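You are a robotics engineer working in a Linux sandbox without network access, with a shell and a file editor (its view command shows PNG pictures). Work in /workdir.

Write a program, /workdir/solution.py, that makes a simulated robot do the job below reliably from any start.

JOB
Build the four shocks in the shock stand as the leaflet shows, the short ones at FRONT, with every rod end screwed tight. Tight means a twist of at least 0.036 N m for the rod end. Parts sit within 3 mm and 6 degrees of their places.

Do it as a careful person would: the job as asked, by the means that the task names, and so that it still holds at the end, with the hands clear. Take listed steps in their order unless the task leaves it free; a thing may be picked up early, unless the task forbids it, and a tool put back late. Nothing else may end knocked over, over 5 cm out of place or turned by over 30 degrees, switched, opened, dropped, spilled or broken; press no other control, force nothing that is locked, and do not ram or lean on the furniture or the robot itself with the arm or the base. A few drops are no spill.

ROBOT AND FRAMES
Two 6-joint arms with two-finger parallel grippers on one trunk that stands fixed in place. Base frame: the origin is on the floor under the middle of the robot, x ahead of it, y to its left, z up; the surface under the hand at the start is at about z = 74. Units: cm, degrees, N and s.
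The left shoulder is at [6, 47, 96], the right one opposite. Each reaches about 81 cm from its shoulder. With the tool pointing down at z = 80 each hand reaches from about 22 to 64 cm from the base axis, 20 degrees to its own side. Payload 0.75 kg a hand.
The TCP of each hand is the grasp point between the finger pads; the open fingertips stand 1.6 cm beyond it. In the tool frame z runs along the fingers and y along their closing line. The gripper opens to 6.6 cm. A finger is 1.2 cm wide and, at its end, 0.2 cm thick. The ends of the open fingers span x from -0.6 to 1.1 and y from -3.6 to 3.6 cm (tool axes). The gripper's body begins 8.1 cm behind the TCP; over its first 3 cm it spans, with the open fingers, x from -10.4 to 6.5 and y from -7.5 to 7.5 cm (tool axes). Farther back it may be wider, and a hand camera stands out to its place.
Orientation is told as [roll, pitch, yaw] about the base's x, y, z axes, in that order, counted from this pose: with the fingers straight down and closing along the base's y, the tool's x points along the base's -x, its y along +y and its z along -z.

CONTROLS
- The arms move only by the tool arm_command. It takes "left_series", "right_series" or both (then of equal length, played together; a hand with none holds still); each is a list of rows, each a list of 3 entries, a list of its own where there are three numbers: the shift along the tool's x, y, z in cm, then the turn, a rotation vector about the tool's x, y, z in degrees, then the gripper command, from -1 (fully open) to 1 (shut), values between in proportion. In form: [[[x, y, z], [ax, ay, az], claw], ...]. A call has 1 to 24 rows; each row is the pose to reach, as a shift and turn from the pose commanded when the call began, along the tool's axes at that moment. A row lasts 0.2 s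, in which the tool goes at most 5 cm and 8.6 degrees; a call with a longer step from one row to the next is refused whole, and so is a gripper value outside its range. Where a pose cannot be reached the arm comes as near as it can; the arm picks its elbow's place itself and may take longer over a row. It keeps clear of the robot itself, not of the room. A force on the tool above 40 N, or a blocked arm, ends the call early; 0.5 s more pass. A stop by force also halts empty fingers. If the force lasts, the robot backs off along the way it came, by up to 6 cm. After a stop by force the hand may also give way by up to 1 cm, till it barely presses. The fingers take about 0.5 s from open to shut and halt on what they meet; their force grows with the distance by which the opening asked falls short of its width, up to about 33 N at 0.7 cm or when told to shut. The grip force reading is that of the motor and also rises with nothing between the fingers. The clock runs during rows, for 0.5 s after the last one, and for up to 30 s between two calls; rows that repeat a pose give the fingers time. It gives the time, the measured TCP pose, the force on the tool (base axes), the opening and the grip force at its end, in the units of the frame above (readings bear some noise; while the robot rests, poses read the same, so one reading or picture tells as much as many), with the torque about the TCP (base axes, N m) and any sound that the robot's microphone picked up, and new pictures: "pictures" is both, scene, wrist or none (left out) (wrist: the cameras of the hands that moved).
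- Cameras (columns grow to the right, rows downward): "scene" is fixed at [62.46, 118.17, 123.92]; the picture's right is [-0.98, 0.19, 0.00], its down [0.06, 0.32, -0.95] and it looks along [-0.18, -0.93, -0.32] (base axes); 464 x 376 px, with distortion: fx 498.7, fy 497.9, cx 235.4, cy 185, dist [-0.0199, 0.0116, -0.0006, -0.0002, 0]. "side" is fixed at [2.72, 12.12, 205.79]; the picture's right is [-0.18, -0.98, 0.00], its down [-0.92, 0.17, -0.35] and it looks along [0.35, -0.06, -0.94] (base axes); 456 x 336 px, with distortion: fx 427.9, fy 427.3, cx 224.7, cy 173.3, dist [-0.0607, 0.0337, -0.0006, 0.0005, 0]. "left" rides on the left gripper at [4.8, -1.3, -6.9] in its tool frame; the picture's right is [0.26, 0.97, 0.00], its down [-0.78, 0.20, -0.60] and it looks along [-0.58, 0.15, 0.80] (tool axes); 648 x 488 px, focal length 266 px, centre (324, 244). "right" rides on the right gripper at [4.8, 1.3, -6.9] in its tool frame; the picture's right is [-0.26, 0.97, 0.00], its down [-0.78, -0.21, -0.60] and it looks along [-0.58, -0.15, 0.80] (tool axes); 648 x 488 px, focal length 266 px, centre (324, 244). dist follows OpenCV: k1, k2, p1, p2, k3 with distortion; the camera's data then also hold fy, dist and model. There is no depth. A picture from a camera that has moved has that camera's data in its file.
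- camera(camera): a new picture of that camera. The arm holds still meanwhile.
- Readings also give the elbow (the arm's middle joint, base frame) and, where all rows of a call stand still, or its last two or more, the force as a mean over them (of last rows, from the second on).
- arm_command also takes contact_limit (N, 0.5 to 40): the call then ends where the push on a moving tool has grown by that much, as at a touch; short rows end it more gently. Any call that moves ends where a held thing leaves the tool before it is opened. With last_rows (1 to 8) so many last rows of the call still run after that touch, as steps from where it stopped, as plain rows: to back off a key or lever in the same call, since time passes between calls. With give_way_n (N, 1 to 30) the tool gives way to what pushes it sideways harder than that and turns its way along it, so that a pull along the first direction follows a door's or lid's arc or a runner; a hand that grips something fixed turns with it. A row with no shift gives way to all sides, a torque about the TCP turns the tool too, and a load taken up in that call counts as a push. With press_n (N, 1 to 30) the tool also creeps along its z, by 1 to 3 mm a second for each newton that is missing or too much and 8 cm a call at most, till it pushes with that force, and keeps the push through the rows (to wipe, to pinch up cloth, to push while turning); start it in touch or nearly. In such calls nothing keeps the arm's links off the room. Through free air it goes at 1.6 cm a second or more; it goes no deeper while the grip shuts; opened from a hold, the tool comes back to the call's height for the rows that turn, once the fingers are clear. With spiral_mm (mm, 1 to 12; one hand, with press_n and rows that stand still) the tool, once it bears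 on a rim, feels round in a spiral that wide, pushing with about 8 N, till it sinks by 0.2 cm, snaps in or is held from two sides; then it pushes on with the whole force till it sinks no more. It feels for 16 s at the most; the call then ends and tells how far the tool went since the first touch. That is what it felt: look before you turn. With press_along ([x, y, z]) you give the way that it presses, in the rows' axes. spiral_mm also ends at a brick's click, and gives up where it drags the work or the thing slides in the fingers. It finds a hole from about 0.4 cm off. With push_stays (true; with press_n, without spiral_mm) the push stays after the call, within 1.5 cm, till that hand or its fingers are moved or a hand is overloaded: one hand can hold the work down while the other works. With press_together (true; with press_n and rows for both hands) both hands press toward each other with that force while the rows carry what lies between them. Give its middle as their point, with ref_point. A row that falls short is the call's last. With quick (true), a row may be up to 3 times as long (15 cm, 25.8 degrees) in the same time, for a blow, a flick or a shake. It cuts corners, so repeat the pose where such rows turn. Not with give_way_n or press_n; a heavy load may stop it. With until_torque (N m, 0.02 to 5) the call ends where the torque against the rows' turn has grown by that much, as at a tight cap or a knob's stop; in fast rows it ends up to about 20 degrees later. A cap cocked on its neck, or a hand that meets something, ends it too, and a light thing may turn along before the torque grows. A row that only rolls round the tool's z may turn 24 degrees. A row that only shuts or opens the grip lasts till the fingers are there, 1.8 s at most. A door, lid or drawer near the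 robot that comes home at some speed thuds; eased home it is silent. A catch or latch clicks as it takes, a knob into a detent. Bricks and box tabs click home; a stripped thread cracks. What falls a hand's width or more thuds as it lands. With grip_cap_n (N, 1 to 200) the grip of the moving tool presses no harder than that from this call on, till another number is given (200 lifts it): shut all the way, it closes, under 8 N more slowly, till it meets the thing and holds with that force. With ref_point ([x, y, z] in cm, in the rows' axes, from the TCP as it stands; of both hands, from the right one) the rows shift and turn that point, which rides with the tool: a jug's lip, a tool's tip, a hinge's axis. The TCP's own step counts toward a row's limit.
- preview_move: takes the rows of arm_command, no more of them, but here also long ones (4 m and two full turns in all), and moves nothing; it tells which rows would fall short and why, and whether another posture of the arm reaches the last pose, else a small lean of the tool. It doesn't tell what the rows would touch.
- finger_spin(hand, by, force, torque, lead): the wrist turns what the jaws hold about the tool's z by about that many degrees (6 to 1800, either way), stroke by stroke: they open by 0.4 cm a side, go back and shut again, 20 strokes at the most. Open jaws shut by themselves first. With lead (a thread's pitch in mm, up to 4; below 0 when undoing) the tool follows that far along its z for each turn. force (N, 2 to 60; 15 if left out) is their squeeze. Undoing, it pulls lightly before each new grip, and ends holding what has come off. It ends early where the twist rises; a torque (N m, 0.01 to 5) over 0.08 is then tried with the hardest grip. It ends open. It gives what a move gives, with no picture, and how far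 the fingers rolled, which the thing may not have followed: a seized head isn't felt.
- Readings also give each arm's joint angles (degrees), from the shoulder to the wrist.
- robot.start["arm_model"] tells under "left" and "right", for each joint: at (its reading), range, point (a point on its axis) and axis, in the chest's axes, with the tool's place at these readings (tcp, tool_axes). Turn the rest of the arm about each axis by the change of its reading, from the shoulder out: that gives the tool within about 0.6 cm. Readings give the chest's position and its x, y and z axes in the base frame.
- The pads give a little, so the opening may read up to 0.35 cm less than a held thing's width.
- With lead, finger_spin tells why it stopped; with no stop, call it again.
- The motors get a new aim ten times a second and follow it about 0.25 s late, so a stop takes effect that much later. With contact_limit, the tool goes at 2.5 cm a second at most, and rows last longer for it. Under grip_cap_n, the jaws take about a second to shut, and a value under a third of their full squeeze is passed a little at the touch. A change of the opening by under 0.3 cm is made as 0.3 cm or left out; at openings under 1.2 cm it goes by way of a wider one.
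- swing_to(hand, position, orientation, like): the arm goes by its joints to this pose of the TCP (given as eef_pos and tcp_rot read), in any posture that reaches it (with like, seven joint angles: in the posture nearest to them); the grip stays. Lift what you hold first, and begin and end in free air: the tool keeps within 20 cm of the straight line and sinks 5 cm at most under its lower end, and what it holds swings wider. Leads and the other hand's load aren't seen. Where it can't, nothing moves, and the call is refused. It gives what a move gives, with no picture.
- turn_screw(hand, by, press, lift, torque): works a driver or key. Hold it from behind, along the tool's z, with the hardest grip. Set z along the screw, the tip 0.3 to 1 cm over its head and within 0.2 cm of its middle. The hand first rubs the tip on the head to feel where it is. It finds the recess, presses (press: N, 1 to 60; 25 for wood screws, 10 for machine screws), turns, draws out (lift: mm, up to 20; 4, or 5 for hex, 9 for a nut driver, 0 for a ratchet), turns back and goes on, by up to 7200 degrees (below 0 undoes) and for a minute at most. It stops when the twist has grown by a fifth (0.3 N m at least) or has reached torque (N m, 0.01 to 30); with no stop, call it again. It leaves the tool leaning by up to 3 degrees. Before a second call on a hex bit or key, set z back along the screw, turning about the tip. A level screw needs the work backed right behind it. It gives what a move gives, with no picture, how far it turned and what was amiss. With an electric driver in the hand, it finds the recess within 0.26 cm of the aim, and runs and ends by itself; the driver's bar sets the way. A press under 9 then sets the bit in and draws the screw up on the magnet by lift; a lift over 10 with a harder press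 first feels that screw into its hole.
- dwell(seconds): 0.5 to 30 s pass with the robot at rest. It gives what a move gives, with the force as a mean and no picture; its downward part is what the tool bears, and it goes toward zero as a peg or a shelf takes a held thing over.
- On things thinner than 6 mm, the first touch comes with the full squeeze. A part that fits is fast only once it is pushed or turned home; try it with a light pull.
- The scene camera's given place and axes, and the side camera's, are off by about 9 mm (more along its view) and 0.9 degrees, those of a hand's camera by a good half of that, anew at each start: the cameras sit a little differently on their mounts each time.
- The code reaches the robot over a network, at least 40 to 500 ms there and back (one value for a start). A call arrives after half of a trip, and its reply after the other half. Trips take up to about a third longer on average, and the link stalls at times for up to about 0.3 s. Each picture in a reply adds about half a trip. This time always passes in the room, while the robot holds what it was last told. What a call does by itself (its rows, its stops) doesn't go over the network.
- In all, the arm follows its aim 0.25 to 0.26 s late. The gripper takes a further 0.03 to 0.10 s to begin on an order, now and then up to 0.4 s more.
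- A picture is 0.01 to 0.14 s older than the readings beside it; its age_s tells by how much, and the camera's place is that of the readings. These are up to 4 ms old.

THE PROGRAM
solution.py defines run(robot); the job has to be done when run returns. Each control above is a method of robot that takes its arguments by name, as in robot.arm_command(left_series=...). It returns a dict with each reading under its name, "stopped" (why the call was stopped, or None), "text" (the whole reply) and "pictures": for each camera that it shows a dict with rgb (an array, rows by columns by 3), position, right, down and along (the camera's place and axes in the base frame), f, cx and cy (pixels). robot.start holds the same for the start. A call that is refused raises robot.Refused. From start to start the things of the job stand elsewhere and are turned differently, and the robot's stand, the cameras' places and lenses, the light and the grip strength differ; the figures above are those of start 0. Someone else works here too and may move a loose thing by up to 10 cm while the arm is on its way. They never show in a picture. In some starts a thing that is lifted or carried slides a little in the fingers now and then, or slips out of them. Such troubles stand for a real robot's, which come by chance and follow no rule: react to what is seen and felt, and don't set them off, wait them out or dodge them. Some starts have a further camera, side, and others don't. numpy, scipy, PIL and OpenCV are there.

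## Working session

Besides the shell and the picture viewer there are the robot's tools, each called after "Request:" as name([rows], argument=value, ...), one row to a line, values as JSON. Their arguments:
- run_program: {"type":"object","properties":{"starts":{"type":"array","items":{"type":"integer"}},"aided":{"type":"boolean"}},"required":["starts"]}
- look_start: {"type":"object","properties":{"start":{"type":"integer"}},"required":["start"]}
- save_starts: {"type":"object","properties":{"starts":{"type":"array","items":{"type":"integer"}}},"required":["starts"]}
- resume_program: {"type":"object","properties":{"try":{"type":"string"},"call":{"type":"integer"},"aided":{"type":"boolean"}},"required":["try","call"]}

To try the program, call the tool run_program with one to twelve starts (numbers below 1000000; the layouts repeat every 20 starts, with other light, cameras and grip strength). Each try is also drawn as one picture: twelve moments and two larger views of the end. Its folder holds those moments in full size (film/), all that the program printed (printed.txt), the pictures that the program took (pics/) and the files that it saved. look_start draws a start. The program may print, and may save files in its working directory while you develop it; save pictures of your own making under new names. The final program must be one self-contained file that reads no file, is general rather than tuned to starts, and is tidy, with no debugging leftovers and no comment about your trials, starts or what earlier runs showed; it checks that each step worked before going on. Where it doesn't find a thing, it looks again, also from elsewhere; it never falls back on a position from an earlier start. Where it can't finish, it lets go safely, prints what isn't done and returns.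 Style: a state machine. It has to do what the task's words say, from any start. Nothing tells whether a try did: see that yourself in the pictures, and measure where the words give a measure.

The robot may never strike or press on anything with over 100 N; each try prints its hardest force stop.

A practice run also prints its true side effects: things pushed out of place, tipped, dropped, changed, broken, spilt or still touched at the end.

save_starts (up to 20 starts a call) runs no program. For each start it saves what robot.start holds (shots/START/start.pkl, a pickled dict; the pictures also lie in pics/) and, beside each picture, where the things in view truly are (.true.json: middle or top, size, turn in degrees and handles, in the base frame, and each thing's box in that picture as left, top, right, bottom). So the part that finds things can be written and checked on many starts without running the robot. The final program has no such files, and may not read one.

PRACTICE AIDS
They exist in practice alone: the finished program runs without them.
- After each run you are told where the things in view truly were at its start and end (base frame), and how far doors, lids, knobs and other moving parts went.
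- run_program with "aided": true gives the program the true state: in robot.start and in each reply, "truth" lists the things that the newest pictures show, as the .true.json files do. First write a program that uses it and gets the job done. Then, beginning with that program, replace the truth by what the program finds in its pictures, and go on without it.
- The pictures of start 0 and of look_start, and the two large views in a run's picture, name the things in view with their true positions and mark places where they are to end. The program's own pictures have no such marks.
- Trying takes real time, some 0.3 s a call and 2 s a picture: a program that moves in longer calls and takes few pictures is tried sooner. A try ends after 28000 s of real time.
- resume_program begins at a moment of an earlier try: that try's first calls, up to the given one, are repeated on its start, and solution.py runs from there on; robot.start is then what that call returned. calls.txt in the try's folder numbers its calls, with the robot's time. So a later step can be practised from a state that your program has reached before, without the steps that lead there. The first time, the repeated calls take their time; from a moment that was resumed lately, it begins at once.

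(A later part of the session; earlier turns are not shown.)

```bash
cd /workdir && cat src/40_parts.py
```

```text
# ---------------------------------------------------------------------------------------------------------------------
# The parts, and their poses from their outlines in pictures
# ---------------------------------------------------------------------------------------------------------------------

# How much a colour looks like each paint; it drops by more than 1 from a part to what lies behind it.
PAINTS = {
    "red": lambda r, g, b: np.clip(np.minimum(r - g, r - 2 * g + b), 0, 70) / 14,
    "blue": lambda r, g, b: np.minimum(b - 1.15 * np.maximum(r, g), 60) / 12,
    "yellow": lambda r, g, b: np.minimum(g - 1.25 * b, 70) / 11,
    "white": lambda r, g, b: (b - 1.5 * np.clip(r - b - 10, 0, 50)) / 16,
    "black": lambda r, g, b: -np.minimum(np.maximum(np.maximum(r, g), b), 130) / 14,
    "black, not brown": lambda r, g, b: -np.minimum(np.maximum(g, b) + 2.2 * np.maximum(r - b - 6, 0), 130) / 14,
}
# A patch of paint rises by so much over its surroundings within so many pixels, or it reaches a sure level.
PATCHES = {"red": (2.0, 81, 9.0), "blue": (1.8, 9, 1.5), "yellow": (1.8, 9, 4.0), "white": (3.0, 81, 99.0),
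           "black": (4.0, 81, -3.0)}
# How far a pose may be off in x, y, z and in its turn about them.
RESTING = np.array([0.5, 0.5, 0.005, 0.1, 0.1, 20.0])
LEANING = np.array([0.3, 0.3, 0.2, 8.0, 8.0, 20.0])
FALLEN = np.array([0.7, 0.7, 0.15, 3.0, 3.0, 20.0])
IN_HOLE = np.array([0.1, 0.1, 0.02, 2.0, 2.0, 0.1])
ON_SEAT = np.array([0.1, 0.1, 0.3, 1.5, 1.5, 12.0])
IN_HAND = np.array([0.3, 0.2, 0.3, 1.0, 3.0, 1.0])


def eye(z, radius, thickness):
    """A ring eye that stands in a part's xz plane."""
    return lathe([(-thickness / 2, radius), (thickness / 2, radius)])[:, [0, 2, 1]] + [0, 0, z]


class Kind:
    """A part's shape about its z axis, from its foot up, as convex pieces with their paints."""

    def __init__(self, name, paint, pieces, bulk, pitch=0.0):
        self.name, self.paint, self.pieces, self.bulk, self.pitch = name, paint, pieces, bulk, pitch
        self.points = lathe([(z, radius) for low, high, radius in bulk for z in (low, high)], 12)
        self.height = self.points[:, 2].max()
        self.middle = UP * self.height / 2
        self.solids = Solids([prism(*section) for section in bulk])
        self.radius = max(radius for _, _, radius in bulk)


def damper(name, paint, shoulder, tip):
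    return Kind(name, paint, [(eye(0.63, 0.58, 0.6), "black"), (lathe([(1.3, 1.19), (2.3, 1.19)]), paint),
                              (lathe([(2.3, 0.98), (shoulder - 0.55, 0.98), (shoulder, 0.6)]), paint),
                              (lathe([(shoulder, 0.19), (tip, 0.19)], 12), None)],
                [(0, 1.3, 0.65), (1.3, 2.3, 1.19), (2.3, shoulder, 0.98), (shoulder, tip, 0.2)])


def spring(name, paint, length):
    return Kind(name, paint, [(lathe([(0, 1.28), (length, 1.28)]), paint)], [(0, length, 1.28)], pitch=0.85)


SHORT_DAMPER, LONG_DAMPER = damper("short damper", None, 6.65, 10.35), damper("long damper", "yellow", 7.8, 11.9)
COLLAR = Kind("collar", "red", [(lathe([(0, 1.45), (0.8, 1.45)]), "red")], [(0, 0.8, 1.45)])
SHORT_SPRING, LONG_SPRING = spring("short spring", "blue", 6.0), spring("long spring", "yellow", 7.6)
CUP = Kind("cup", "white", [(lathe([(0, 1.0), (0.4, 1.35), (0.9, 1.35)]), "white")], [(0, 0.4, 1.0), (0.4, 0.9, 1.35)])
HELD_CUP = Kind("held cup", None, [(lathe([(0, 1.0), (0.38, 1.0)], 36), None),
                                   (lathe([(0.38, 1.37), (0.83, 1.37), (0.9, 1.3)], 36), None)], CUP.bulk)
ROD_END = Kind("rod end", "black", [(lathe([(0, 0.55), (1.0, 0.55)]), "black"), (eye(2.0, 0.6, 0.62), "black"),
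                                    (box((-0.35, -0.31, 1.0), (0.35, 0.31, 2.0)), "black")], [(0, 2.6, 0.6)])
DAMPERS, SPRINGS = (SHORT_DAMPER, LONG_DAMPER), (SHORT_SPRING, LONG_SPRING)
KINDS = DAMPERS + (COLLAR,) + SPRINGS + (CUP, ROD_END)
EYE_YAWS = range(0, 180, 30)


class Part:
    """A part of some kind at a pose in the bench frame."""

    def __init__(self, kind, pose, spread=RESTING):
        self.kind, self.pose, self.spread = kind, pose, spread
        self.support, self.failures = 0.0, 0

    def doubt(self):
        """A cost of choosing this part next."""
        return 25.0 * max(0.0, 1.0 - self.support) + 3.0 * self.failures

    def middle(self):
        return self.pose.out_of(self.kind.middle)

    def along(self, shares):
        """Points on its axis, at shares of its height."""
        return self.pose.out_of(np.outer(shares, self.kind.height * UP))

    def tilt(self):
        return between(self.pose.R[:, 2], UP)

    def frames(self):
        """The poses that it may be said to have: either end of a lying spring or collar can become its top."""
        if self.kind in SPRINGS + (COLLAR,) and self.tilt() > 60:
            return [self.pose, self.pose @ Pose(2 * self.kind.middle, rot_y(180))]
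        return [self.pose]

    def solids(self):
        return self.kind.solids.placed(self.pose)

    def clashes(self, other):
        return other.solids().gap(self.along([0.25, 0.4, 0.55])) < 0.4

    def silhouette(self, view):
        return cv2.convexHull(view.project(self.pose.out_of(self.kind.points)).astype(np.float32))

    def outline(self, view):
        """Points of the part on its outline in a picture, with their outward normals there and their piece."""
        found, hulls = [], []
        for n, (points, _) in enumerate(self.kind.pieces):
            if self.kind is CUP and self.tilt() < 15:
                # Of a level cup only the bright face has a sharp outline.
                points = points[points[:, 2] > 0.8]
            uv = view.project(self.pose.out_of(points))
            order = cv2.convexHull(uv.astype(np.float32), returnPoints=False)[:, 0]
            order = np.r_[order, order[0]]
            sides = np.diff(uv[order], axis=0)
            length = norm(sides, axis=1) + 1e-9
            normals = sides[:, ::-1] * [1, -1] / length[:, None]
            hulls.append((normals, (normals * uv[order[1:]]).sum(1)))
            run = np.r_[0, length.cumsum()]
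            at = np.arange(0, run[-1], max(1.5, run[-1] / 70))
            k = np.searchsorted(run, at, "right") - 1
            t = ((at - run[k]) / length[k])[:, None]
            found.append(np.c_[points[order[k]] * (1 - t) + points[order[k + 1]] * t, normals[k], np.full(len(k), n)])
        e = np.vstack(found)
        uv = view.project(self.pose.out_of(e[:, :3]))
        outer = np.all([((uv @ N.T - d).max(1) > 1.0) | (e[:, 5] == n) for n, (N, d) in enumerate(hulls)], 0)
        return e[outer, :3], e[outer, 3:5], e[outer, 5].astype(int)

    def _grain(self, view):
        """By how many pixels the outline may differ from the true one."""
        return max(1.0, (0.11 if self.kind.pitch else 0.06) * view.f / max(view.depth(self.middle()), 5.0))

    def _match(self, view, cover, reach):
        """Outline points with the edges found for them, how many were sought, and the share of the outline in view."""
        local, normal, piece = self.outline(view)
        reach = np.ceil(reach * self._grain(view))
        P = self.pose.out_of(local)
        seen = view.shows(P) & ~cover.hide(P, view.camera.p, 0.05).any(0)
        local, normal, piece, uv = local[seen], normal[seen], piece[seen], view.project(P[seen])
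        found = np.zeros(len(uv), bool)
        for n in np.unique(piece):
            k, paint = piece == n, PAINTS.get(self.kind.pieces[n][1])
            if self.kind is ROD_END and self.tilt() > 60:
                # Lying, it has a deep shadow beside it.
                paint = PAINTS["black, not brown"]
            if self.kind.pitch:
                half = np.ceil(0.55 * self.kind.pitch * view.f / view.depth(self.middle()))
                colours = view.profiles(uv[k], normal[k], reach, np.arange(-half, half + 1))
                profile = np.take_along_axis(colours, paint(*colours.T).T.argmax(0)[None, ..., None], 0)[0]
            else:
                profile = view.profiles(uv[k], normal[k], reach, (-1, 0, 1)).mean(0)
            level = paint(*profile.T).T if paint else None
            strength = level[:, :-4] - level[:, 4:] if paint else norm(profile[:, :-4] - profile[:, 4:], axis=2) / 12
            offset, found[k] = strongest_edges(profile, strength, reach)
            uv[k] += offset[:, None] * normal[k]
        return local[found], uv[found], normal[found], len(found), seen.mean()

    def in_picture(self, view):
        axis = self.along([0, 0.5, 1])
        return view.depth(axis[1]) > 3 and (np.abs(view.project(axis) - view.centre) < view.centre + 15).all(1).any()

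    def agreement(self, view, cover, tolerance=1.15):
        """The share of the outline that is in view, and the share of that on which the picture has its edge."""
        if not self.in_picture(view):
            return 0.0, 0.0
        local, uv, normal, sought, seen = self._match(view, cover, 2)
        r = ((view.project(self.pose.out_of(local)) - uv) * normal).sum(1)
        hits = 1 / (1 + (r / tolerance / self._grain(view)) ** 4)
        return seen * min(1.0, sought / 15), float(hits.sum() / max(sought, 1))

    def borne_out(self, views, cover):
        """The share of its outline in some pictures on which they have an edge."""
        seen, share = np.array([self.agreement(view, cover) for view in views]).T
        return seen @ share / (seen.sum() + 0.1)

    def fit(self, views, cover, heading=0.0, reaches=(6, 3, 2)):
        """Move the pose to where the outline lies on the pictures' edges. The spread counts from the heading."""
        frame = np.kron(np.eye(2), rot_z(heading))
        expected, stiffness = self.pose, frame * self.spread ** -2.0 @ frame.T
        for reach in reaches:
            matches = [(view, *self._match(view, cover, reach)) for view in views if self.in_picture(view)]
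            matches = [m[:4] for m in matches if len(m[1]) > max(4, 0.35 * m[4])]
            for width in reach / np.array([1.5, 2.0, 2.5]):
                H, g = stiffness.copy(), stiffness @ self.pose.minus(expected)
                for view, local, uv, normal in matches:
                    P = self.pose.out_of(local)
                    r = ((view.project(P) - uv) * normal).sum(1) / self._grain(view)
                    pull = view.pull(P, normal, view.camera) / self._grain(view)
                    J = np.c_[pull, np.radians(np.cross(P - self.pose.p, pull))]
                    w = 1 / (1 + (r / width) ** 2) ** 2 / max(width, 1.0) ** 2
                    H += (J.T * w) @ J
                    g += (J.T * w) @ r
                self.pose = self.pose.nudged(-np.linalg.solve(H, g))


def centred_on_bore(cup, view):
    """A cup's pose, shifted at its height to where a picture has the dark bore in its face, if it has."""
    middle = cup.out_of(CUP.height * UP)
    centre = view.project(middle)
    spokes = view.project(cup.out_of(lathe([(CUP.height, 0.235)], 12))) - centre
    lengths = norm(spokes, axis=1, keepdims=True)
    steps = np.linspace(-0.5, 0.5, 61) * view.f / view.depth(middle)
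    shifts = np.stack(np.meshgrid(steps, steps), -1).reshape(-1, 2)
    inner, outer = (np.log(view.sample(centre + shifts[:, None] + spokes * scale).sum(2) + 10)
                    for scale in (0.6, 1.2 + 1.5 / lengths))
    rise = np.minimum(outer - inner, 0.25)
    contrast = rise.mean(1) + rise.min(1)
    top = (contrast > contrast.max() - 0.03) & (norm(shifts - shifts[contrast.argmax()], axis=1) < lengths.max())
    shift = view.at_height(centre + shifts[top].mean(0), middle[2]) - middle
    return cup.shifted(shift) if contrast.max() > 0.15 and norm(shift) < 0.7 else cup


def seen_in_hand(kind, tool, held, views, cover):
    """A held part as the pictures have it, or None. It may have slid in the fingers or swung about their closing line."""
    expected, heading = tool @ held, heading_of(tool)
    if kind is CUP:
        part = Part(HELD_CUP, centred_on_bore(expected, views[0]), IN_HAND * [1, 1, 0.4, 1, 1, 1])
        part.fit(views, cover, heading)
        return part if part.agreement(views[0], cover)[1] > 0.6 and part.tilt() < 7 else None
    trials = []
    for swing, sink in ((0, 0), (0, 0.8), (-12, 0), (12, 0), (0, 1.6), (-28, 0), (28, 0)):
        part = Part(kind, expected.turned_about(tool.out_of(UP), turn(swing * tool.R[:, 1])).shifted(-sink * UP), IN_HAND)
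        part.fit(views, cover, heading)
        part.support = part.borne_out(views, cover) - 0.1 * bool(trials)
        trials.append(part)
        if part.support > 0.6:
            break
    best = max(trials, key=lambda trial: trial.support)
    return best if best.support > 0.35 else None


def eye_misfits(part, view, spins):
    """For each spin of a damper about its axis, how little a picture looks like its black eye with the bright bush."""
    half = int(view.f / view.depth(part.pose.p)) + 2
    corner = np.rint(view.project(part.pose.out_of(0.63 * UP))).astype(int) - half
    level = view.sample(corner + np.stack(np.meshgrid(*[np.arange(2 * half)] * 2), -1)).max(2)

    def drawn(spin, *shapes):
        canvas, pose = np.full((8 * half, 8 * half), 255, np.uint8), part.pose @ Pose(0 * UP, rot_z(spin))
        for points, shade in shapes:
            pixels = (view.project(pose.out_of(points)) - corner + 0.375) * 32
            cv2.fillConvexPoly(canvas, cv2.convexHull(pixels.astype(np.int32)), shade, shift=3)
        return cv2.GaussianBlur(cv2.resize(canvas, level.shape, interpolation=cv2.INTER_AREA) / 255, (0, 0), 0.6)

    near = drawn(0, (lathe([(-0.1, 0.6), (0.2, 0.8), (1.3, 0.8)]), 0)) < 0.5
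    near &= drawn(0, (lathe([(1.25, 1.25), (2.3, 1.25)]), 0)) > 0.95
    if near.sum() < 20:
        return np.zeros(len(spins))
    bright, misfits = np.clip((level - np.percentile(level[near], 12)) / 45, 0, 1), []
    for spin in spins:
        face = [0, 0.3 * np.sign((part.pose.into(view.camera.p) @ rot_z(spin))[1]), 0]
        model = drawn(spin, (eye(0.63, 0.52, 0.57), 0), (eye(0.63, 0.33, 0.04) + face, 255), (eye(0.63, 0.2, 0.04) + face, 100))
        misfits.append(((np.minimum(1.5 * model, 1) - bright)[near] ** 2).mean())
    return np.array(misfits) / (min(misfits) + 0.05)


def attitudes(kind):
    """The ways in which a part may rest, each with its spread."""
    if kind in (COLLAR, CUP):
        return [(np.eye(3), RESTING)] + [(rot_z(yaw) @ rot_y(tilt), LEANING) for yaw in range(0, 360, 45) for tilt in (28, 55)]
    standing, yaws, rolls = (EYE_YAWS, range(0, 360, 12), (0, 90)) if kind is ROD_END else ([0], range(0, 180, 12), [0])
    lying = [rot_z(yaw) @ rot_y(90) @ rot_z(roll) for yaw in yaws for roll in rolls]
    return [(R, RESTING) for R in [rot_z(yaw) for yaw in standing] + lying]


def overlap(a, b):
    """The share of two convex outlines' joint area that they have in common."""
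    shared = cv2.intersectConvexConvex(a, b)[0]
    return shared / (cv2.contourArea(a) + cv2.contourArea(b) - shared + 1e-6)


def blobs(view, paint, known):
    """Convex outlines of the patches of a paint that the mask of known things does not account for."""
    colours = cv2.GaussianBlur(view.rgb * view.gain, (0, 0), 0.7)
    level, (least, width, sure) = PAINTS[paint](*cv2.split(colours)), PATCHES[paint]
    rise = cv2.morphologyEx(level, cv2.MORPH_TOPHAT, np.ones((width, width), np.uint8))
    mask = (((rise > least) | (level > sure)) & ~known).astype(np.uint8)
    if width < 20:
        mask = cv2.morphologyEx(mask, cv2.MORPH_CLOSE, np.ones((width, width)))
    outlines = cv2.findContours(mask, cv2.RETR_EXTERNAL, cv2.CHAIN_APPROX_SIMPLE)[0]
    hulls = [cv2.convexHull(outline).astype(np.float32) for outline in outlines]
    return sorted((hull for hull in hulls if 40 < cv2.contourArea(hull) < 30000), key=cv2.contourArea)[-25:]


def guesses(kind, view, hull):
    """The few resting poses, upright and other, in which a part would cover about the same patch of the picture."""
    moments, upright, other = cv2.moments(hull), [], []
    centre = np.array([moments["m10"], moments["m01"]]) / moments["m00"]
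    ground = view.at_height(centre, BOARD[1, 2] + kind.radius)
    size = kind.radius * (kind.height + kind.radius) * 2 * (view.f / view.depth(ground)) ** 2
    if view.depth(ground) > 45 or np.abs(ground[:2]).max() > 60 or not 0.2 < moments["m00"] / size < 5:
        return []
    for R, spread in attitudes(kind):
        drop = ((kind.middle - kind.points) @ R[2]).max()
        for level in (TABLE_Z, BOARD[1, 2]):
            middle = view.at_height(centre, level + drop)
            inside = np.minimum(middle - BOARD[0], BOARD[1] - middle)[:2].min()
            if (level == TABLE_Z and abs(inside) < 2.5) if spread is LEANING else (inside < 0.3) == (level == TABLE_Z) or abs(inside) < 0.6:
                part = Part(kind, Pose(middle - R @ kind.middle, R), spread)
                (upright if R[2, 2] > 0.99 else other).append((overlap(part.silhouette(view), hull), part))
    groups = (upright, 2), (other, 6 if kind is ROD_END else 2)
    return [part for group, most in groups for share, part in sorted(group, key=lambda g: -g[0])[:most] if share > 0.45]


def fallen_guesses(kind, view, known):
    """The poses in which a lying damper best matches a picture: a black eye, a bar of gold or silver, then a rod."""
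    free, shoulder, peaks = np.where(known, 0, 1).astype(np.float32), kind.bulk[2][1], []
    grid = np.stack(np.meshgrid(np.arange(-24, 20, 0.4), np.arange(-22, 22, 0.2), [0]), -1)[:, :, 0]
    for yaw in range(0, 360, 8):
        P = view.at_height(view.centre * [1, 0.6], BOARD[1, 2] + 1) + grid @ rot_z(-yaw)
        pixels, side = view.project(P).astype(np.float32), np.cross(rot_z(yaw)[:, 0], P - view.camera.p)
        aside = (view.project(P + side / norm(side, axis=2, keepdims=True)) - pixels).astype(np.float32)
        seen = cv2.remap(free, pixels[..., 0], pixels[..., 1], cv2.INTER_NEAREST) * (P[..., 0] > BOARD[0, 0] - 12)
        # Colours on both sides of the axis: on the rod, beside the rod, on the body, beside the body.
        lines = [[view.sample(pixels + way * off * aside) for off in (0.1, 0.4, 0.8, 1.2)] for way in (-1, 1)]

        def mean(values, low, high):
            """For a foot at each point, the mean of the values between two places along the damper."""
            smooth = cv2.blur(np.atleast_3d(values) * seen[..., None], (int((high - low) / 0.4), 1))
            return np.roll(smooth, -int((low + high) / 0.8 + 0.5), 1)

        body = [norm(mean(np.clip(line[2] - line[3], -20, 20), 2.3, shoulder - 0.5), axis=2) for line in lines]
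        rod = [norm(mean(np.clip(line[0] - line[1], -20, 20), shoulder + 0.3, kind.height), axis=2) for line in lines]
        red, _, blue = cv2.split(sum(line[1] + line[2] for line in lines) + 4)
        metal = np.clip((0.55 - blue / red if kind.paint else 0.4 - np.abs(blue / red - 1.05)) / 0.2, 0, 1)
        dark = np.clip((70 - np.minimum(*[line[1].max(2) for line in lines])) / 30, 0, 1)
        score = (0.1 * np.add(*body) + 0.16 * np.minimum(*rod) + 3 * mean(dark, 0.2, 1.1) - 4 * mean(dark, 2.3, shoulder)
                 + 8 * mean(metal, 2.3, shoulder) - 2 * mean(metal, shoulder + 0.3, kind.height))
        best = np.unravel_index(score.argmax(), score.shape)
        peaks.append((score[best], rot_z(yaw) @ rot_y(91), P[best]))
    for _, R, foot in sorted(peaks, key=lambda peak: -peak[0])[:10]:
        for ground in {BOARD[1, 2] if over_board(foot + z * R[:, 2]) else TABLE_Z for z in (1.5, shoulder)}:
            yield Part(kind, Pose(view.at_height(view.project(foot + 4 * R[:, 2]), ground + 1.1) - 4 * R[:, 2], R), FALLEN)
```

```bash
cd /workdir && cat src/60_plan.py
```

```text
# ---------------------------------------------------------------------------------------------------------------------
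# Planning: grips, ways to a seat, paths, and where the other hand watches from
# ---------------------------------------------------------------------------------------------------------------------

DAMPER_FOOT, COLLAR_FOOT, SPRING_FOOT = 76.0, 78.3, 79.1
LEAST_ROOM = 0.3
SWING_OPENING = 2.2
ANY_SPIN = range(0, 360, 15)
RELAY_COST, NO_WAY = 2.0, 100.0


class Seat:
    """Where a part is to stand, or to lie. The heights are those of its foot: seated, the lowest and highest at which
    it may be let go, where the fit begins to guide it, and clear of everything. Yaws, if given, are the only ones."""

    def __init__(self, kind, xy, seated, lowest, highest, entry, clear, yaws=None, name=None, lying=False):
        self.kind, self.xy, self.yaws, self.name, self.lying = kind, np.array(xy), yaws, name, lying
        self.attitude = Pose([-kind.height / 2 * lying, 0, 0], rot_y(90 * lying))
        self.seated, self.entry, self.clear = seated, entry, clear
        close_fit = not lying and (kind in DAMPERS or name is not None and kind in (CUP, ROD_END))
        self.play, self.push = 0.06 if close_fit else 0.15, 0.5 if close_fit and kind is not CUP else 0.05
        self.leeway = 1.0 if not (name or close_fit) else 0.4 if kind in DAMPERS + (ROD_END,) else 0.2
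        self.levels = np.linspace(lowest, highest, int((highest - lowest) / 0.6) + 2 + (name is None)) if highest > lowest else [lowest]

    def at(self, z, yaw=0.0):
        return Pose(np.r_[self.xy, z], rot_z(yaw)) @ self.attitude

    def tool(self, held):
        """The tool's pose in the frame of the part that it holds; a lying part has the fingers come from above."""
        return Pose(held.p, held.R @ rot_z(bearing(held.R[2]) * self.lying)).inverse()

    def is_under(self, part):
        return norm(part.pose.p[:2] - self.xy) < 1.0


def leaflet_steps():
    """The seats of the stand, step by step: dampers, collars, springs, cups, rod ends."""
    columns = []
    for n, y in enumerate(SOCKET_Y):
        damper, spring = (SHORT_DAMPER, SHORT_SPRING) if y > 0 else (LONG_DAMPER, LONG_SPRING)
        shoulder, tip = DAMPER_FOOT + damper.bulk[2][1], DAMPER_FOOT + damper.height
        cup = SPRING_FOOT + spring.height - CUP.bulk[0][1]
        heights = ((damper, DAMPER_FOOT, DAMPER_FOOT, DAMPER_FOOT, BLOCK[1, 2], RING_Z + 1.3, (-90, 90)),
                   (COLLAR, COLLAR_FOOT, COLLAR_FOOT + 0.3, shoulder - 1.1, shoulder, tip + 1.2, None),
                   (spring, SPRING_FOOT, SPRING_FOOT + 0.3, shoulder - 1.1, shoulder, tip + 1.2, None),
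                   (CUP, cup, cup + 0.5, cup + 0.5, tip, tip + 1.2, None),
                   (ROD_END, tip - 0.5, tip - 0.1, tip - 0.1, tip, tip + 1.2, None))
        columns.append([Seat(kind, (0.0, y), *rest, "the %s of shock %d" % (kind.name, n + 1)) for kind, *rest in heights])
    return [list(step) for step in zip(*columns)]


class Grip:
    """The tool's pose in a part's frame. The pads' lowest corner is at the height tip, and the part's axis passes
    through the middle of as much of the pads as lies within rise above that, but at most past behind their ends."""

    def __init__(self, lean, tip, rise, width, spins=ANY_SPIN, cost=0.0, past=1.1):
        R, way = tool_axes(0, lean), -1 if lean < 0 else 1
        pad = PAD[PAD[:, 2] > -1.0] @ R.T
        section = way * pad[pad[:, 2] <= pad[:, 2].min() + rise, 0]
        middle = way * max((section.min() + section.max()) / 2, section.max() - past)
        self.tool = Pose([-middle, 0, tip - pad[:, 2].min()], R)
        self.tip, self.width, self.spins = tip, width, spins
        self.cost = cost + abs(lean - 10) / 30 + 0.5 * (lean < 0) + max(0.0, abs(lean) - 60) / 5

    def from_below(self):
        """The same hold with the fingers coming from the part's foot; it only serves to lay the part down elsewhere."""
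        grip = copy(self)
        grip.tool, grip.cost = Pose((2 * self.tip + 0.4 * self.width) * UP, rot_y(180)) @ self.tool, self.cost + 2
        return grip


@lru_cache(None)
def grips(kind):
    if kind in DAMPERS:
        holds = [(kind.height - 2.0, 1.1, 0.38), (kind.height - 1.3, 0.8, 0.38, ANY_SPIN, 1.5, 0.9),
                 (kind.bulk[2][1] - 3.0, 1.2, 1.96, ANY_SPIN, 4.0, 0.75), (kind.bulk[2][1] + 0.4, 1.1, 0.38, ANY_SPIN, 5.0, 0.55)]
    elif kind in SPRINGS:
        holds = [(kind.height - 2.5, 1.2, 2.56), (kind.height - 1.8, 0.9, 2.56, ANY_SPIN, 0.8),
                 (kind.height - 4.0, 1.2, 2.56, ANY_SPIN, 1.5)]
    elif kind is ROD_END:
        holds = [(1.25, 0.75, 0.62, (0, 180)), (0.45, 0.55, 1.1, ANY_SPIN, 3.0, 0.4)]
    else:
        holds = [(0.15, 0.35, 2.9) if kind is COLLAR else (0.2, 0.45, 2.7)]
    found = [Grip(lean, *hold) for hold in holds for lean in range(-85, 86, 5)]
    if kind in DAMPERS or kind is ROD_END:
        found += [grip.from_below() for grip in found if grip.width > 1]
    return sorted(found, key=lambda grip: grip.cost)


def backed_off(pose):
    """From here a hand sees what it is about to take, or has just let go."""
    return pose.shifted(4.0 * UP - 3.5 * pose.R[:, 2])


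class Route:
    """One part's way to a seat: the hand, its grip, and its pose and opening for taking the part."""

    def __init__(self, part, seat, cost=NO_WAY, hand=None, grip=None, pose=None, opening=None):
        self.cost, self.hand, self.part, self.seat = cost, hand, part, seat
        self.grip, self.pose, self.opening = grip, pose, opening
        self.misfits, self.stops = 0.0, 0


class Strokes:
    """How a hand swings about the axis of a rod end, from the first heading to the last, in steps of some degrees."""

    def __init__(self, hand, seat, lean):
        self.hand, self.seat, self.grip = hand, seat, Grip(lean, 0.3, 0.55, 1.0)
        self.point = self.grip.tool.into(UP * self.grip.tip)
        self.step = np.clip(6 / np.sin(np.radians(lean + 1)), 8, 23)
        self.first = self.last = self.eye = None

    def at(self, heading, rise=0.0):
        return self.seat.at(self.seat.seated + rise, heading) @ self.grip.tool

    def swing(self, start, end, step, rise=0.0):
        return [self.at(heading, rise) for heading in np.linspace(start, end, int(abs(end - start) / step) + 2)[1:]]


class Planner:
    """Plans for the world as it is when the planner is made."""

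    def __init__(self, world, hands):
        self.world, self.hands = world, hands
        self.obstacles, self.pick = lru_cache(None)(self.obstacles), lru_cache(None)(self.pick)

    def obstacles(self, *but):
        return self.world.cover(*but) + self.world.leaflet + TRUNK.placed(self.hands[0].calibration.base())

    @staticmethod
    def room(hand, pose, opening, obstacles, floor=0.25, loaded=False):
        """How near a gripper comes to the obstacles; it may come nearer to the floor by the given amount."""
        points = hand.gripper.points(opening)
        if loaded and hand.load:
            points = np.vstack([points, hand.held.out_of(hand.load.kind.solids.points)])
        points = pose.out_of(points)
        return min(obstacles.gap(points), hand.gripper.solids(opening).gap(pose.into(obstacles.points)),
                   FLOOR.gap(points) + floor)

    @staticmethod
    def strain(hand, *poses):
        """A cost of reaching the poses; it is higher where something has gone wrong before."""
        slack = 8.0
        for pose in poses:
            slack = min(slack, hand.slack(pose))
            if slack < 0:
                return NO_WAY
        mishaps = sum(norm(d[:3]) < 9 and norm(d[3:]) < 20 for d in (poses[0].minus(pose) for pose in hand.mishaps))
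        return (8 - slack) / 4 + abs(wrap(heading_of(poses[0]) - hand.azimuth(poses[0].p))) / 60 + 2 * mishaps ** 2

    def pick(self, hand, part, grip, heading=None):
        """The best pose and opening for a grip on a part, with their cost. A heading, if given, is preferred."""
        options = []
        for frame, spin in product(part.frames(), grip.spins):
            if grip.spins is ANY_SPIN:
                spin += bearing(frame.R[2]) if part.tilt() > 5 else -bearing(frame.R[:, 0])
            pose = Pose(frame.p, frame.R @ rot_z(spin)) @ grip.tool
            if abs(pose.R[2, 1]) < (0.72 if part.tilt() > 60 else 0.17) and pose.R[2, 2] < -0.45:
                if part.tilt() > 60:
                    pose = pose.shifted(np.clip(0.12 - FLOOR.gap(pose.out_of(hand.gripper.points(2.5))), 0, 0.25) * UP)
                off = 0.0 if heading is None else abs(wrap(heading_of(pose) - heading)) / 15
                slant = 3 * abs(pose.R[2, 1]) + 3 * (abs(pose.R[2, 1]) > 0.17)
                options.append((self.strain(hand, pose, backed_off(pose)) + off + slant, pose))
        best = NO_WAY, None, None
        for cost, pose in sorted(options, key=lambda option: option[0]):
            for extra, spare in ((0.0, 1.6), (1.0, 1.0)):
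                if cost + extra >= best[0]:
                    break
                opening, obstacles = round(grip.width + spare, 1), self.obstacles(part)
                room = self.room(hand, pose, opening, obstacles, floor=0.25)
                if room > LEAST_ROOM and self.room(hand, backed_off(pose), opening, obstacles) > 2 * LEAST_ROOM \
                        and hand.gripper.body.gap(pose.into(part.solids().points)) > 2 * LEAST_ROOM:
                    tight = max(0.0, 1.0 - self.room(hand, pose, opening, obstacles, floor=1.0))
                    best = min(best, (cost + extra + 3 * tight, pose, opening), key=lambda option: option[0])
        return best

    def place(self, hand, part, held, width, seat, yaws=None):
        """The best yaw and level at which to let a held part go, with their cost."""
        tool, opening, obstacles = seat.tool(held), round(width + 1.0, 1), self.obstacles(part)
        ahead = hand.azimuth(np.r_[seat.xy, 0]) - heading_of(seat.attitude @ tool)
        options = [(self.strain(hand, seat.at(seat.clear, yaw) @ tool, seat.at(seat.levels[0], yaw) @ tool), yaw)
                   for yaw in yaws or ahead + np.array(ANY_SPIN)]
        best = NO_WAY, None, None
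        for cost, yaw in sorted(options):
            for level in seat.levels:
                fall = cost + 0.4 * (level - seat.levels[0])
                if fall >= best[0]:
                    break
                pose = seat.at(level, yaw) @ tool
                if self.room(hand, pose, opening, obstacles) > LEAST_ROOM:
                    tight = max(0.0, 0.9 - self.room(hand, pose, opening, obstacles, floor=1.0))
                    best = min(best, (fall + 3 * tight, yaw, level), key=lambda option: option[0])
        return best

    def _place_cost(self, hand, part, grip, seat):
        held = grip.tool.inverse()
        if not seat.yaws:
            return self.place(hand, part, held, grip.width, seat)[0]
        # How a damper's eye is turned shows only after it is lifted, so the hand needs leeway to turn it.
        ahead = hand.azimuth(np.r_[seat.xy, 0])
        costs = [self.place(hand, part, held, grip.width, seat, [ahead + off])[0] for off in (0, -25, 25)]
        return costs[0] + min(4.0, max(costs) - costs[0])

    def route(self, part, seat):
        """The cheapest way to take a part and put it on a seat with one grip."""
        best = Route(part, seat)
        for grip, hand in product(grips(part.kind), self.hands):
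            if grip.cost >= best.cost:
                break
            twist = wrap(bearing(part.pose.R[:, 0]) - 90, 180)
            heading = round(hand.azimuth(np.r_[seat.xy, 0]) + twist, -1) if seat.yaws and part.tilt() < 15 else None
            cost, pose, opening = self.pick(hand, part, grip, heading)
            if grip.cost + cost < best.cost:
                cost += grip.cost + self._place_cost(hand, part, grip, seat)
                best = Route(part, seat, cost, hand, grip, pose, opening) if cost < best.cost else best
        return best

    def rests(self, part):
        """Free places where a part can be left for a while. On the board it rests as it did, standing or lying."""
        kind, others, top = part.kind, self.world.cover(part), RACK[1, 2]
        lying = part.tilt() > 60 and kind.height > 2 * kind.radius
        rests = [Seat(kind, hole[:2], hole[2], hole[2], hole[2], top, top + 1.5) for hole in RACK_HOLES
                 if kind in DAMPERS and others.gap((hole + 4 * UP)[None]) > 0.5]
        if lying or kind not in DAMPERS:
            z, free = BOARD[1, 2] + kind.radius * lying, 3.2 + kind.height / 3 * lying
            rests += [Seat(kind, (x, y), z, z + 0.05, z + 0.5, z + 0.6, z + 2.5, lying=lying)
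                      for x in (-8.2, -12.0, 7.0, 0.0) for y in np.arange(-28.0, 29.0, 4.0)
                      if others.gap(np.array([[x, y, BOARD[1, 2] + 0.5]])) > free and (x < 7 or not lying)]
        return rests

    def supposing(self, route):
        """A planner for when a route has been gone, and the part as it is then."""
        part, seat, world = route.part, route.seat, copy(self.world)
        yaw = self.place(route.hand, part, route.grip.tool.inverse(), route.grip.width, seat)[1]
        moved = Part(part.kind, seat.at(seat.seated, yaw or 0.0))
        world.loose, world.mounted = [other for other in world.loose if other is not part], world.mounted + [moved]
        return Planner(world, self.hands), moved

    def relay(self, part, seat, laid=False):
        """The first leg of the cheapest way to a seat by way of a rest, with the cost of the whole way. A part that is
        laid down may have to be stood up on a second rest."""
        ways = [Route(part, seat)]
        for rest in sorted(self.rests(part), key=lambda rest: norm(rest.xy - seat.xy) + norm(rest.xy - part.pose.p[:2])):
            first = None if laid and rest.lying else self.route(part, rest)
            if first and first.hand:
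                planner, moved = self.supposing(first)
                onward = planner.route(moved, seat)
                first.cost += RELAY_COST + (planner.relay(moved, seat, True) if rest.lying and not onward.hand else onward).cost
                ways += [first] * int(first.cost < NO_WAY)
            if len(ways) > 4:
                break
        return min(ways, key=lambda way: way.cost)

    def _pairs(self, seats):
        """The routes that together fill the seats best, the easiest first. Some may lack a hand."""
        parts = [part for part in self.world.loose if part.kind in [seat.kind for seat in seats]]
        routes = {(part, seat): self.route(part, seat) for part in parts for seat in seats if part.kind is seat.kind}
        costs = np.array([[min(routes[part, seat].cost, 20 + norm(part.pose.p[:2] - seat.xy) / 10) + part.doubt()
                           if (part, seat) in routes else NO_WAY for seat in seats] for part in parts])
        pairs = sorted(zip(*linear_sum_assignment(costs.reshape(-1, len(seats)))), key=lambda pair: costs[pair])
        return [routes[parts[i], seats[j]] for i, j in pairs if costs[i, j] < NO_WAY]

    def _in_good_order(self, seats):
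        """A standing damper may bar the way to the next socket. Returns how few seats need stay empty, and the first
        route toward that."""
        best = len(seats), None
        for route in self._pairs(seats) if seats else []:
            if route.hand and best[0]:
                rest = [seat for seat in seats if seat is not route.seat]
                empty = self.supposing(route)[0]._in_good_order(rest)[0]
                best = (empty, route) if empty < best[0] else best
        return best

    def next_route(self, seats):
        """What to do next toward filling the seats, or None."""
        first = self._in_good_order(seats)[1] if seats[0].kind in DAMPERS else None
        for route in [first] if first else self._pairs(seats):
            if not route.hand or route.cost > 7.0 and not route.part.failures:
                route = min(route, self.relay(route.part, route.seat), key=lambda way: way.cost)
            if route.hand:
                return route
        return None

    def path(self, hand, goal, other, opening=0.0):
        """Joint angles that take a hand to a pose past all that stands in the way, or None. A load is kept low."""
        start, obstacles = hand.pose(), self.obstacles(hand.load) + other
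        opening = round(max(opening, hand.opening, (1 - hand.claw) * FULL_OPENING / 2), 1)
        ends = [(end, self.room(hand, end, opening, obstacles, 0.0, True)) for end in (start, goal)]

        def surplus(q):
            pose = hand.calibration.tool(q)
            need = min([2.0] + [room - 0.15 + 0.3 * norm(pose.minus(end) * [1, 1, 0, 0.15, 0.15, 0.15]) for end, room in ends])
            return self.room(hand, pose, opening, obstacles, 0.0, True) - need

        best, most = None, -0.8
        heights = [0] + [z for z in (83, 86, 89, 92, 95, 99, 104, 110) if z > min(start.p[2], goal.p[2])]
        for back, height, inward in product([0], heights, (0, 7)) if hand.load else product((0, 6), heights, [0]):
            rise, fall = (self._way_up(hand, end, back, height, inward) for end in (start, goal))
            if any(q is None for q in rise + fall):
                continue
            path = rise[1:] + rise[1:][-1:] + hand.joint_path(rise[-1], fall[-1]) + (fall[::-1] if len(fall) > 1 else [])
            least = min(surplus(q) for a, b in zip([hand.q] + path, path) for q in ((a + b) / 2, b))
            if least >= 0:
                return path
            if least > most:
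                best, most = path, least
        return best

    def _way_up(self, hand, pose, back, height, inward):
        """Joint angles from a pose back along the fingers, up to a height, and in toward the near side of the board."""
        poses = [pose]
        if back and pose.p[2] < 95:
            poses += pose.line_to(pose.shifted(-back * pose.R[:, 2]), 2.2)
        if poses[-1].p[2] < height - 0.5:
            poses += poses[-1].line_to(self.raised(hand, poses[-1], height), 2.2)
        if inward and pose.p[0] > -inward:
            poses += poses[-1].line_to(poses[-1].shifted([-inward - poses[-1].p[0], 0, 0]), 2.2)
        return [hand.calibration.joints(pose) for pose in poses]

    @staticmethod
    def raised(hand, pose, height):
        """The pose lifted to a height, and drawn in toward the shoulder as far as reach demands."""
        inward = -rot_z(hand.azimuth(pose.p))[:, 0]
        lifted = [pose.shifted((height - pose.p[2]) * UP + k * inward) for k in range(12)]
        return next((up for up in lifted if hand.slack(up) > -3), pose)

    def watch(self, hand, worker, low, seat):
        """A hand's path to where it sees the foot of the worker's load from the side, and stays clear of the worker
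        down to the pose low. The path is empty if the present pose is nearly as good, and None if there is none.
        With a rod end the spring under it has to show as well."""
        pose, part = worker.pose(), worker.load
        points = (pose @ worker.held).out_of(part.kind.points[part.kind.points[:, 2] < 1.4])
        target, body = points.mean(0), worker.gripper.solids(round(worker.opening + 1.0, 1))
        busy, obstacles = body.placed(pose) + body.placed(low), self.obstacles(part)
        screens = body.placed(pose) + self.world.cover_of(seat) + self.world.leaflet
        if part.kind is ROD_END and seat.name:
            points = np.vstack([points, seat.at(0.0).out_of(lathe([(seat.seated - 2.5, 1.0), (seat.seated - 4.5, 1.0)], 6))])
        own_ray, wanted = target - worker.calibration.camera(worker.q).p, 18 if part.kind in DAMPERS else 33
        options = [(-0.8, hand.pose())]
        for distance, off, rise in product((16, 19, 22, 26, 31, 36), (0, -15, 15, -30, 30, -50, 50), (-8, 0, 12)):
            R = tool_axes(hand.azimuth(target) + off, 75 - wanted - rise)
            options.append((abs(off) / 60, hand.looking(target, R, distance, 135)))
        ranked = []
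        for cost, option in options:
            camera = option @ hand.calibration.lens()
            ray, (x, y, z) = target - camera.p, camera.into(target)
            if z > 10 and abs(x / z) < 0.6 and -0.7 < y / z < -0.25 and hand.slack(option) > -1:
                hidden = screens.hide(points, camera.p, 0.1).any(0).mean()
                ranked.append((cost + norm(ray) / 6 + abs(between(ray, -UP) - 90 + wanted) / 10 + 4 * hidden
                               + max(0.0, abs(between(ray, own_ray) - 90) - 25) / 8, option))
        for _, option in sorted(ranked, key=lambda option: option[0]):
            if self.room(hand, option, FULL_OPENING, obstacles, 0.0) > 1.5 \
                    and self.room(hand, option, FULL_OPENING, busy, 50.0) > 3.0:
                path = [] if option is options[0][1] else self.path(hand, option, worker.solids(), FULL_OPENING)
                if path is not None:
                    return path
        return None

    def strokes(self, part, seat):
        """The quickest strokes with which to screw a rod end down."""
        options, obstacles = [], self.obstacles(part)
        for hand, lean in product(self.hands, range(0, 56, 5)):
            strokes, ahead = Strokes(hand, seat, lean), hand.azimuth(part.pose.p)

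            def free(off):
                pose = strokes.at(ahead + off)
                return hand.slack(pose.shifted(2 * UP)) > 0 and self.room(hand, pose, SWING_OPENING, obstacles) > 0.35

            ends = [next((off for off in range(0, way * 130, way * 5) if not free(off)), way * 130) for way in (1, -1)]
            strokes.first, strokes.last = ahead + ends[0] - 10, ahead + ends[1] + 10
            if strokes.first - strokes.last > 25:
                options.append((1 / strokes.step + 3 / (strokes.first - strokes.last) + lean / 5000, strokes))
        if not options:
            raise Trouble("no hand can turn " + seat.name)
        return min(options, key=lambda option: option[0])[1]
```

```bash
cd /workdir && cat dev/job.py | head -220
```

```text
# ---- dev wrappers for the job ----
STOP_AFTER = globals().get('STOP_AFTER', 99); RESUME = globals().get('RESUME')
MOST_SETBACKS = globals().get('SETBACKS', 6)
def print(*a, **k):
    import builtins
    builtins.print(*a, **k) if k or not str(a[0]).startswith('Not done') else builtins.print(str(a[0])[:90])
def _wrap(cls, name, after):
    f = getattr(cls, name)
    def g(self, *a, **k):
        r = f(self, *a, **k); after(self, r, *a, **k); return r
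    g.__name__ = name; setattr(cls, name, g)
def _fj(h, r, path, **k):
    t = h.calibration.tool(path[-1]); rp = h.reply
    say('   move', h.side[0], len(path), 'to', t.p, 'miss', h.pose().minus(t)[:3], 'dq', h.q - path[-1], 'F', rp[h.side + '_contact_force'], 'T', rp[h.side + '_torque'], 'op', h.opening, rp[h.side + '_finger_force'], rp.get('sound') or '')
    pickle.dump((BOT.n, h.side, path, h.q), open('moves.pkl', 'ab'))
_wrap(Hand, 'follow_joints', _fj)
_wrap(Hand, 'set_opening', lambda h, r, o: say('   opening', h.side[0], o, '->', h.opening, h.reply[h.side + '_finger_force'], h.reply.get('sound') or ''))
_wrap(Hand, 'settle', lambda h, r, goal, point, **k: say('   settled', h.side[0], h.pose().out_of(point) - goal.out_of(point), h.pose().minus(goal)[3:]))
def _truth(job, near, r=3.5):
    T = BOT.truth or []; o = ORIGIN
    if o is None: return ''
    return ['%s %s y%s t%s' % (t['name'], np.array(t['centre']) - o, t.get('yaw'), t.get('tilt')) for t in T if norm((np.array(t['centre']) - o - near)[:2]) < r]
ORIGIN = None
VIEWS = []
def _look(job, v, hand):
    VIEWS.append(v); say('   look', hand.side[0], v.located, v.quality[0], '%.2f' % v.quality[1], v.camera.minus(hand.calibration.camera(v.q)))
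_wrap(Job, 'look', _look)
def _ml(job, r, hand, views):
    p = Part(HELD_CUP if hand.load.kind is CUP else hand.load.kind, hand.pose() @ hand.held); nominal = job.route.grip.tool.inverse(); c = job.world.cover()
    say('   load', bool(r), 'mid', p.middle(), 'yaw %.0f tilt %.1f' % (bearing(p.pose.R[:, 0]), p.tilt()), 'slid', hand.held.p - nominal.p, 'agree', np.array([p.agreement(v, c) for v in views]).ravel(), _truth(job, p.middle(), 1.5))
    checkpoint((p, views, c), 'load')
_wrap(Job, '_measure_load', _ml)
def _ex(w, r, part, view):
    say('   examine', r, part.kind.name, part.middle(), 'yaw %.0f tilt %.1f' % (bearing(part.pose.R[:, 0]), part.tilt()), np.array(part.agreement(view, w.cover(part))), _truth(None, part.middle(), 1.5))
    checkpoint((part, [view], w.cover(part)), 'examine')
_wrap(World, 'examine', _ex)
_wrap(Job, '_has_caught', lambda j, r, hand, seat, z: say('   CAUGHT', r, '%.2f' % (z - j.level), _truth(j, np.r_[seat.xy, 0], 1.5)))
_wrap(World, 'rise_on', lambda w, r, *a: say('   rise', r))
def _seen(w, r, seat, yaws, views):
    globals()['SEEN'] = r
_wrap(World, 'seen_on', _seen)
def _eye(w, r, seat, view):
    say('   eye', r and round(r % 180), 'sup %.2f' % SEEN.support, SEEN.pose.p - seat.at(seat.seated).p, 'hd %.1f' % heading_of(view.hand.pose()), [t for t in _truth(None, SEEN.middle(), 1.5) if 'damper' in t or 'rod' in t]); checkpoint((SEEN, [view], STAND), 'eye')
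_wrap(World, 'eye_on', _eye)
_wrap(Job, 'setback', lambda j, r, reason: say('SETBACK', reason))
def _state(name):
    f = getattr(Job, name)
    def g(job):
        global ORIGIN
        say('==', name); t0 = time.process_time(); r0 = time.time()
        if name in ('choose', 'run_down', 'tighten', 'insert', 'carry', 'pick', 'recover'): checkpoint((job, ORIGIN), name + '_')
        if name == 'choose' and (len(job.filled) >= STOP_AFTER) and not job.slack_rod_ends(): return job.finish
        r = f(job)
        if name == 'survey':
            for p in job.world.loose: say('   ', p.kind.name, p.middle(), 'tilt %.0f sup %.1f' % (p.tilt(), p.support))
            say('   leaflet', job.world.leaflet.corners[0][:2, :2].ravel())
        if name == 'choose' and r == job.approach:
            x = job.route; say('ROUTE', x.hand.side, x.part.kind.name, x.part.middle(), '->', x.seat.xy, x.seat.name, 'cost %.1f lean %.0f' % (x.cost, np.degrees(np.arctan2(-x.grip.tool.R[2, 0], -x.grip.tool.R[2, 2]))), 'cpu %.1f' % (time.process_time() - t0))
        if name == 'check':
            b = SEEN; say('CHECK', b.kind.name, b.pose.p - job.route.seat.at(job.route.seat.seated).p, 'tilt %.1f sup %.2f' % (b.tilt(), b.support), 'tries', job.tries, _truth(job, b.middle(), 1.5))
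            checkpoint((b, VIEWS[-2:], job.world.cover(job.route.part)), 'check')
        if name == 'run_down': x = job.strokes; say('STROKES', x.hand.side, 'span %.0f step %.0f' % (x.first - x.last, x.step), 'real %.0f' % (time.time() - r0))
        if name == 'centre':
            say('TIGHT', len(job.tight), SEEN.pose.p - job.strokes.seat.at(job.strokes.seat.seated).p, 'sup %.2f' % SEEN.support)
            if BOT.truth:
                BOT.camera(camera='scene'); say('   TRUE', ['%s y%s t%s' % (np.array(t['centre']) - ORIGIN, t['yaw'], t['tilt']) for t in BOT.truth if 'damper' in t['name']])
        return r
    g.__name__ = name; setattr(Job, name, g)
for _n in 'find_stand survey choose search approach pick carry insert release check put_aside lose run_down tighten centre recover finish'.split(): _state(_n)
def experiment(robot):
    global ORIGIN
    if RESUME:
        job, ORIGIN = restore(RESUME)
        for h in job.hands: h.__dict__.setdefault('mishaps', [])
        job.__dict__.setdefault('turns', dict.fromkeys(job.steps[-1], 0.0)); job.__dict__.setdefault('tighten_tries', dict.fromkeys(job.steps[-1], 0))
        job.setbacks = 0; new = leaflet_steps()
        for a, b in zip(sum(job.steps, []), sum(new, [])): a.__dict__.update(b.__dict__)
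        exec(globals().get('PATCH', ''))
        job.run(getattr(job, os.path.basename(RESUME)[5:-5]))
        return
    d = [t['centre'] for t in BOT.truth or [] if 'damper' in t['name']]
    if len(d) == 4: d = min(d, key=lambda c: c[1]); ORIGIN = np.array([d[0] - 6.5, d[1] - 12.5, 0])
    job = Job(robot); job.run(job.find_stand)
```

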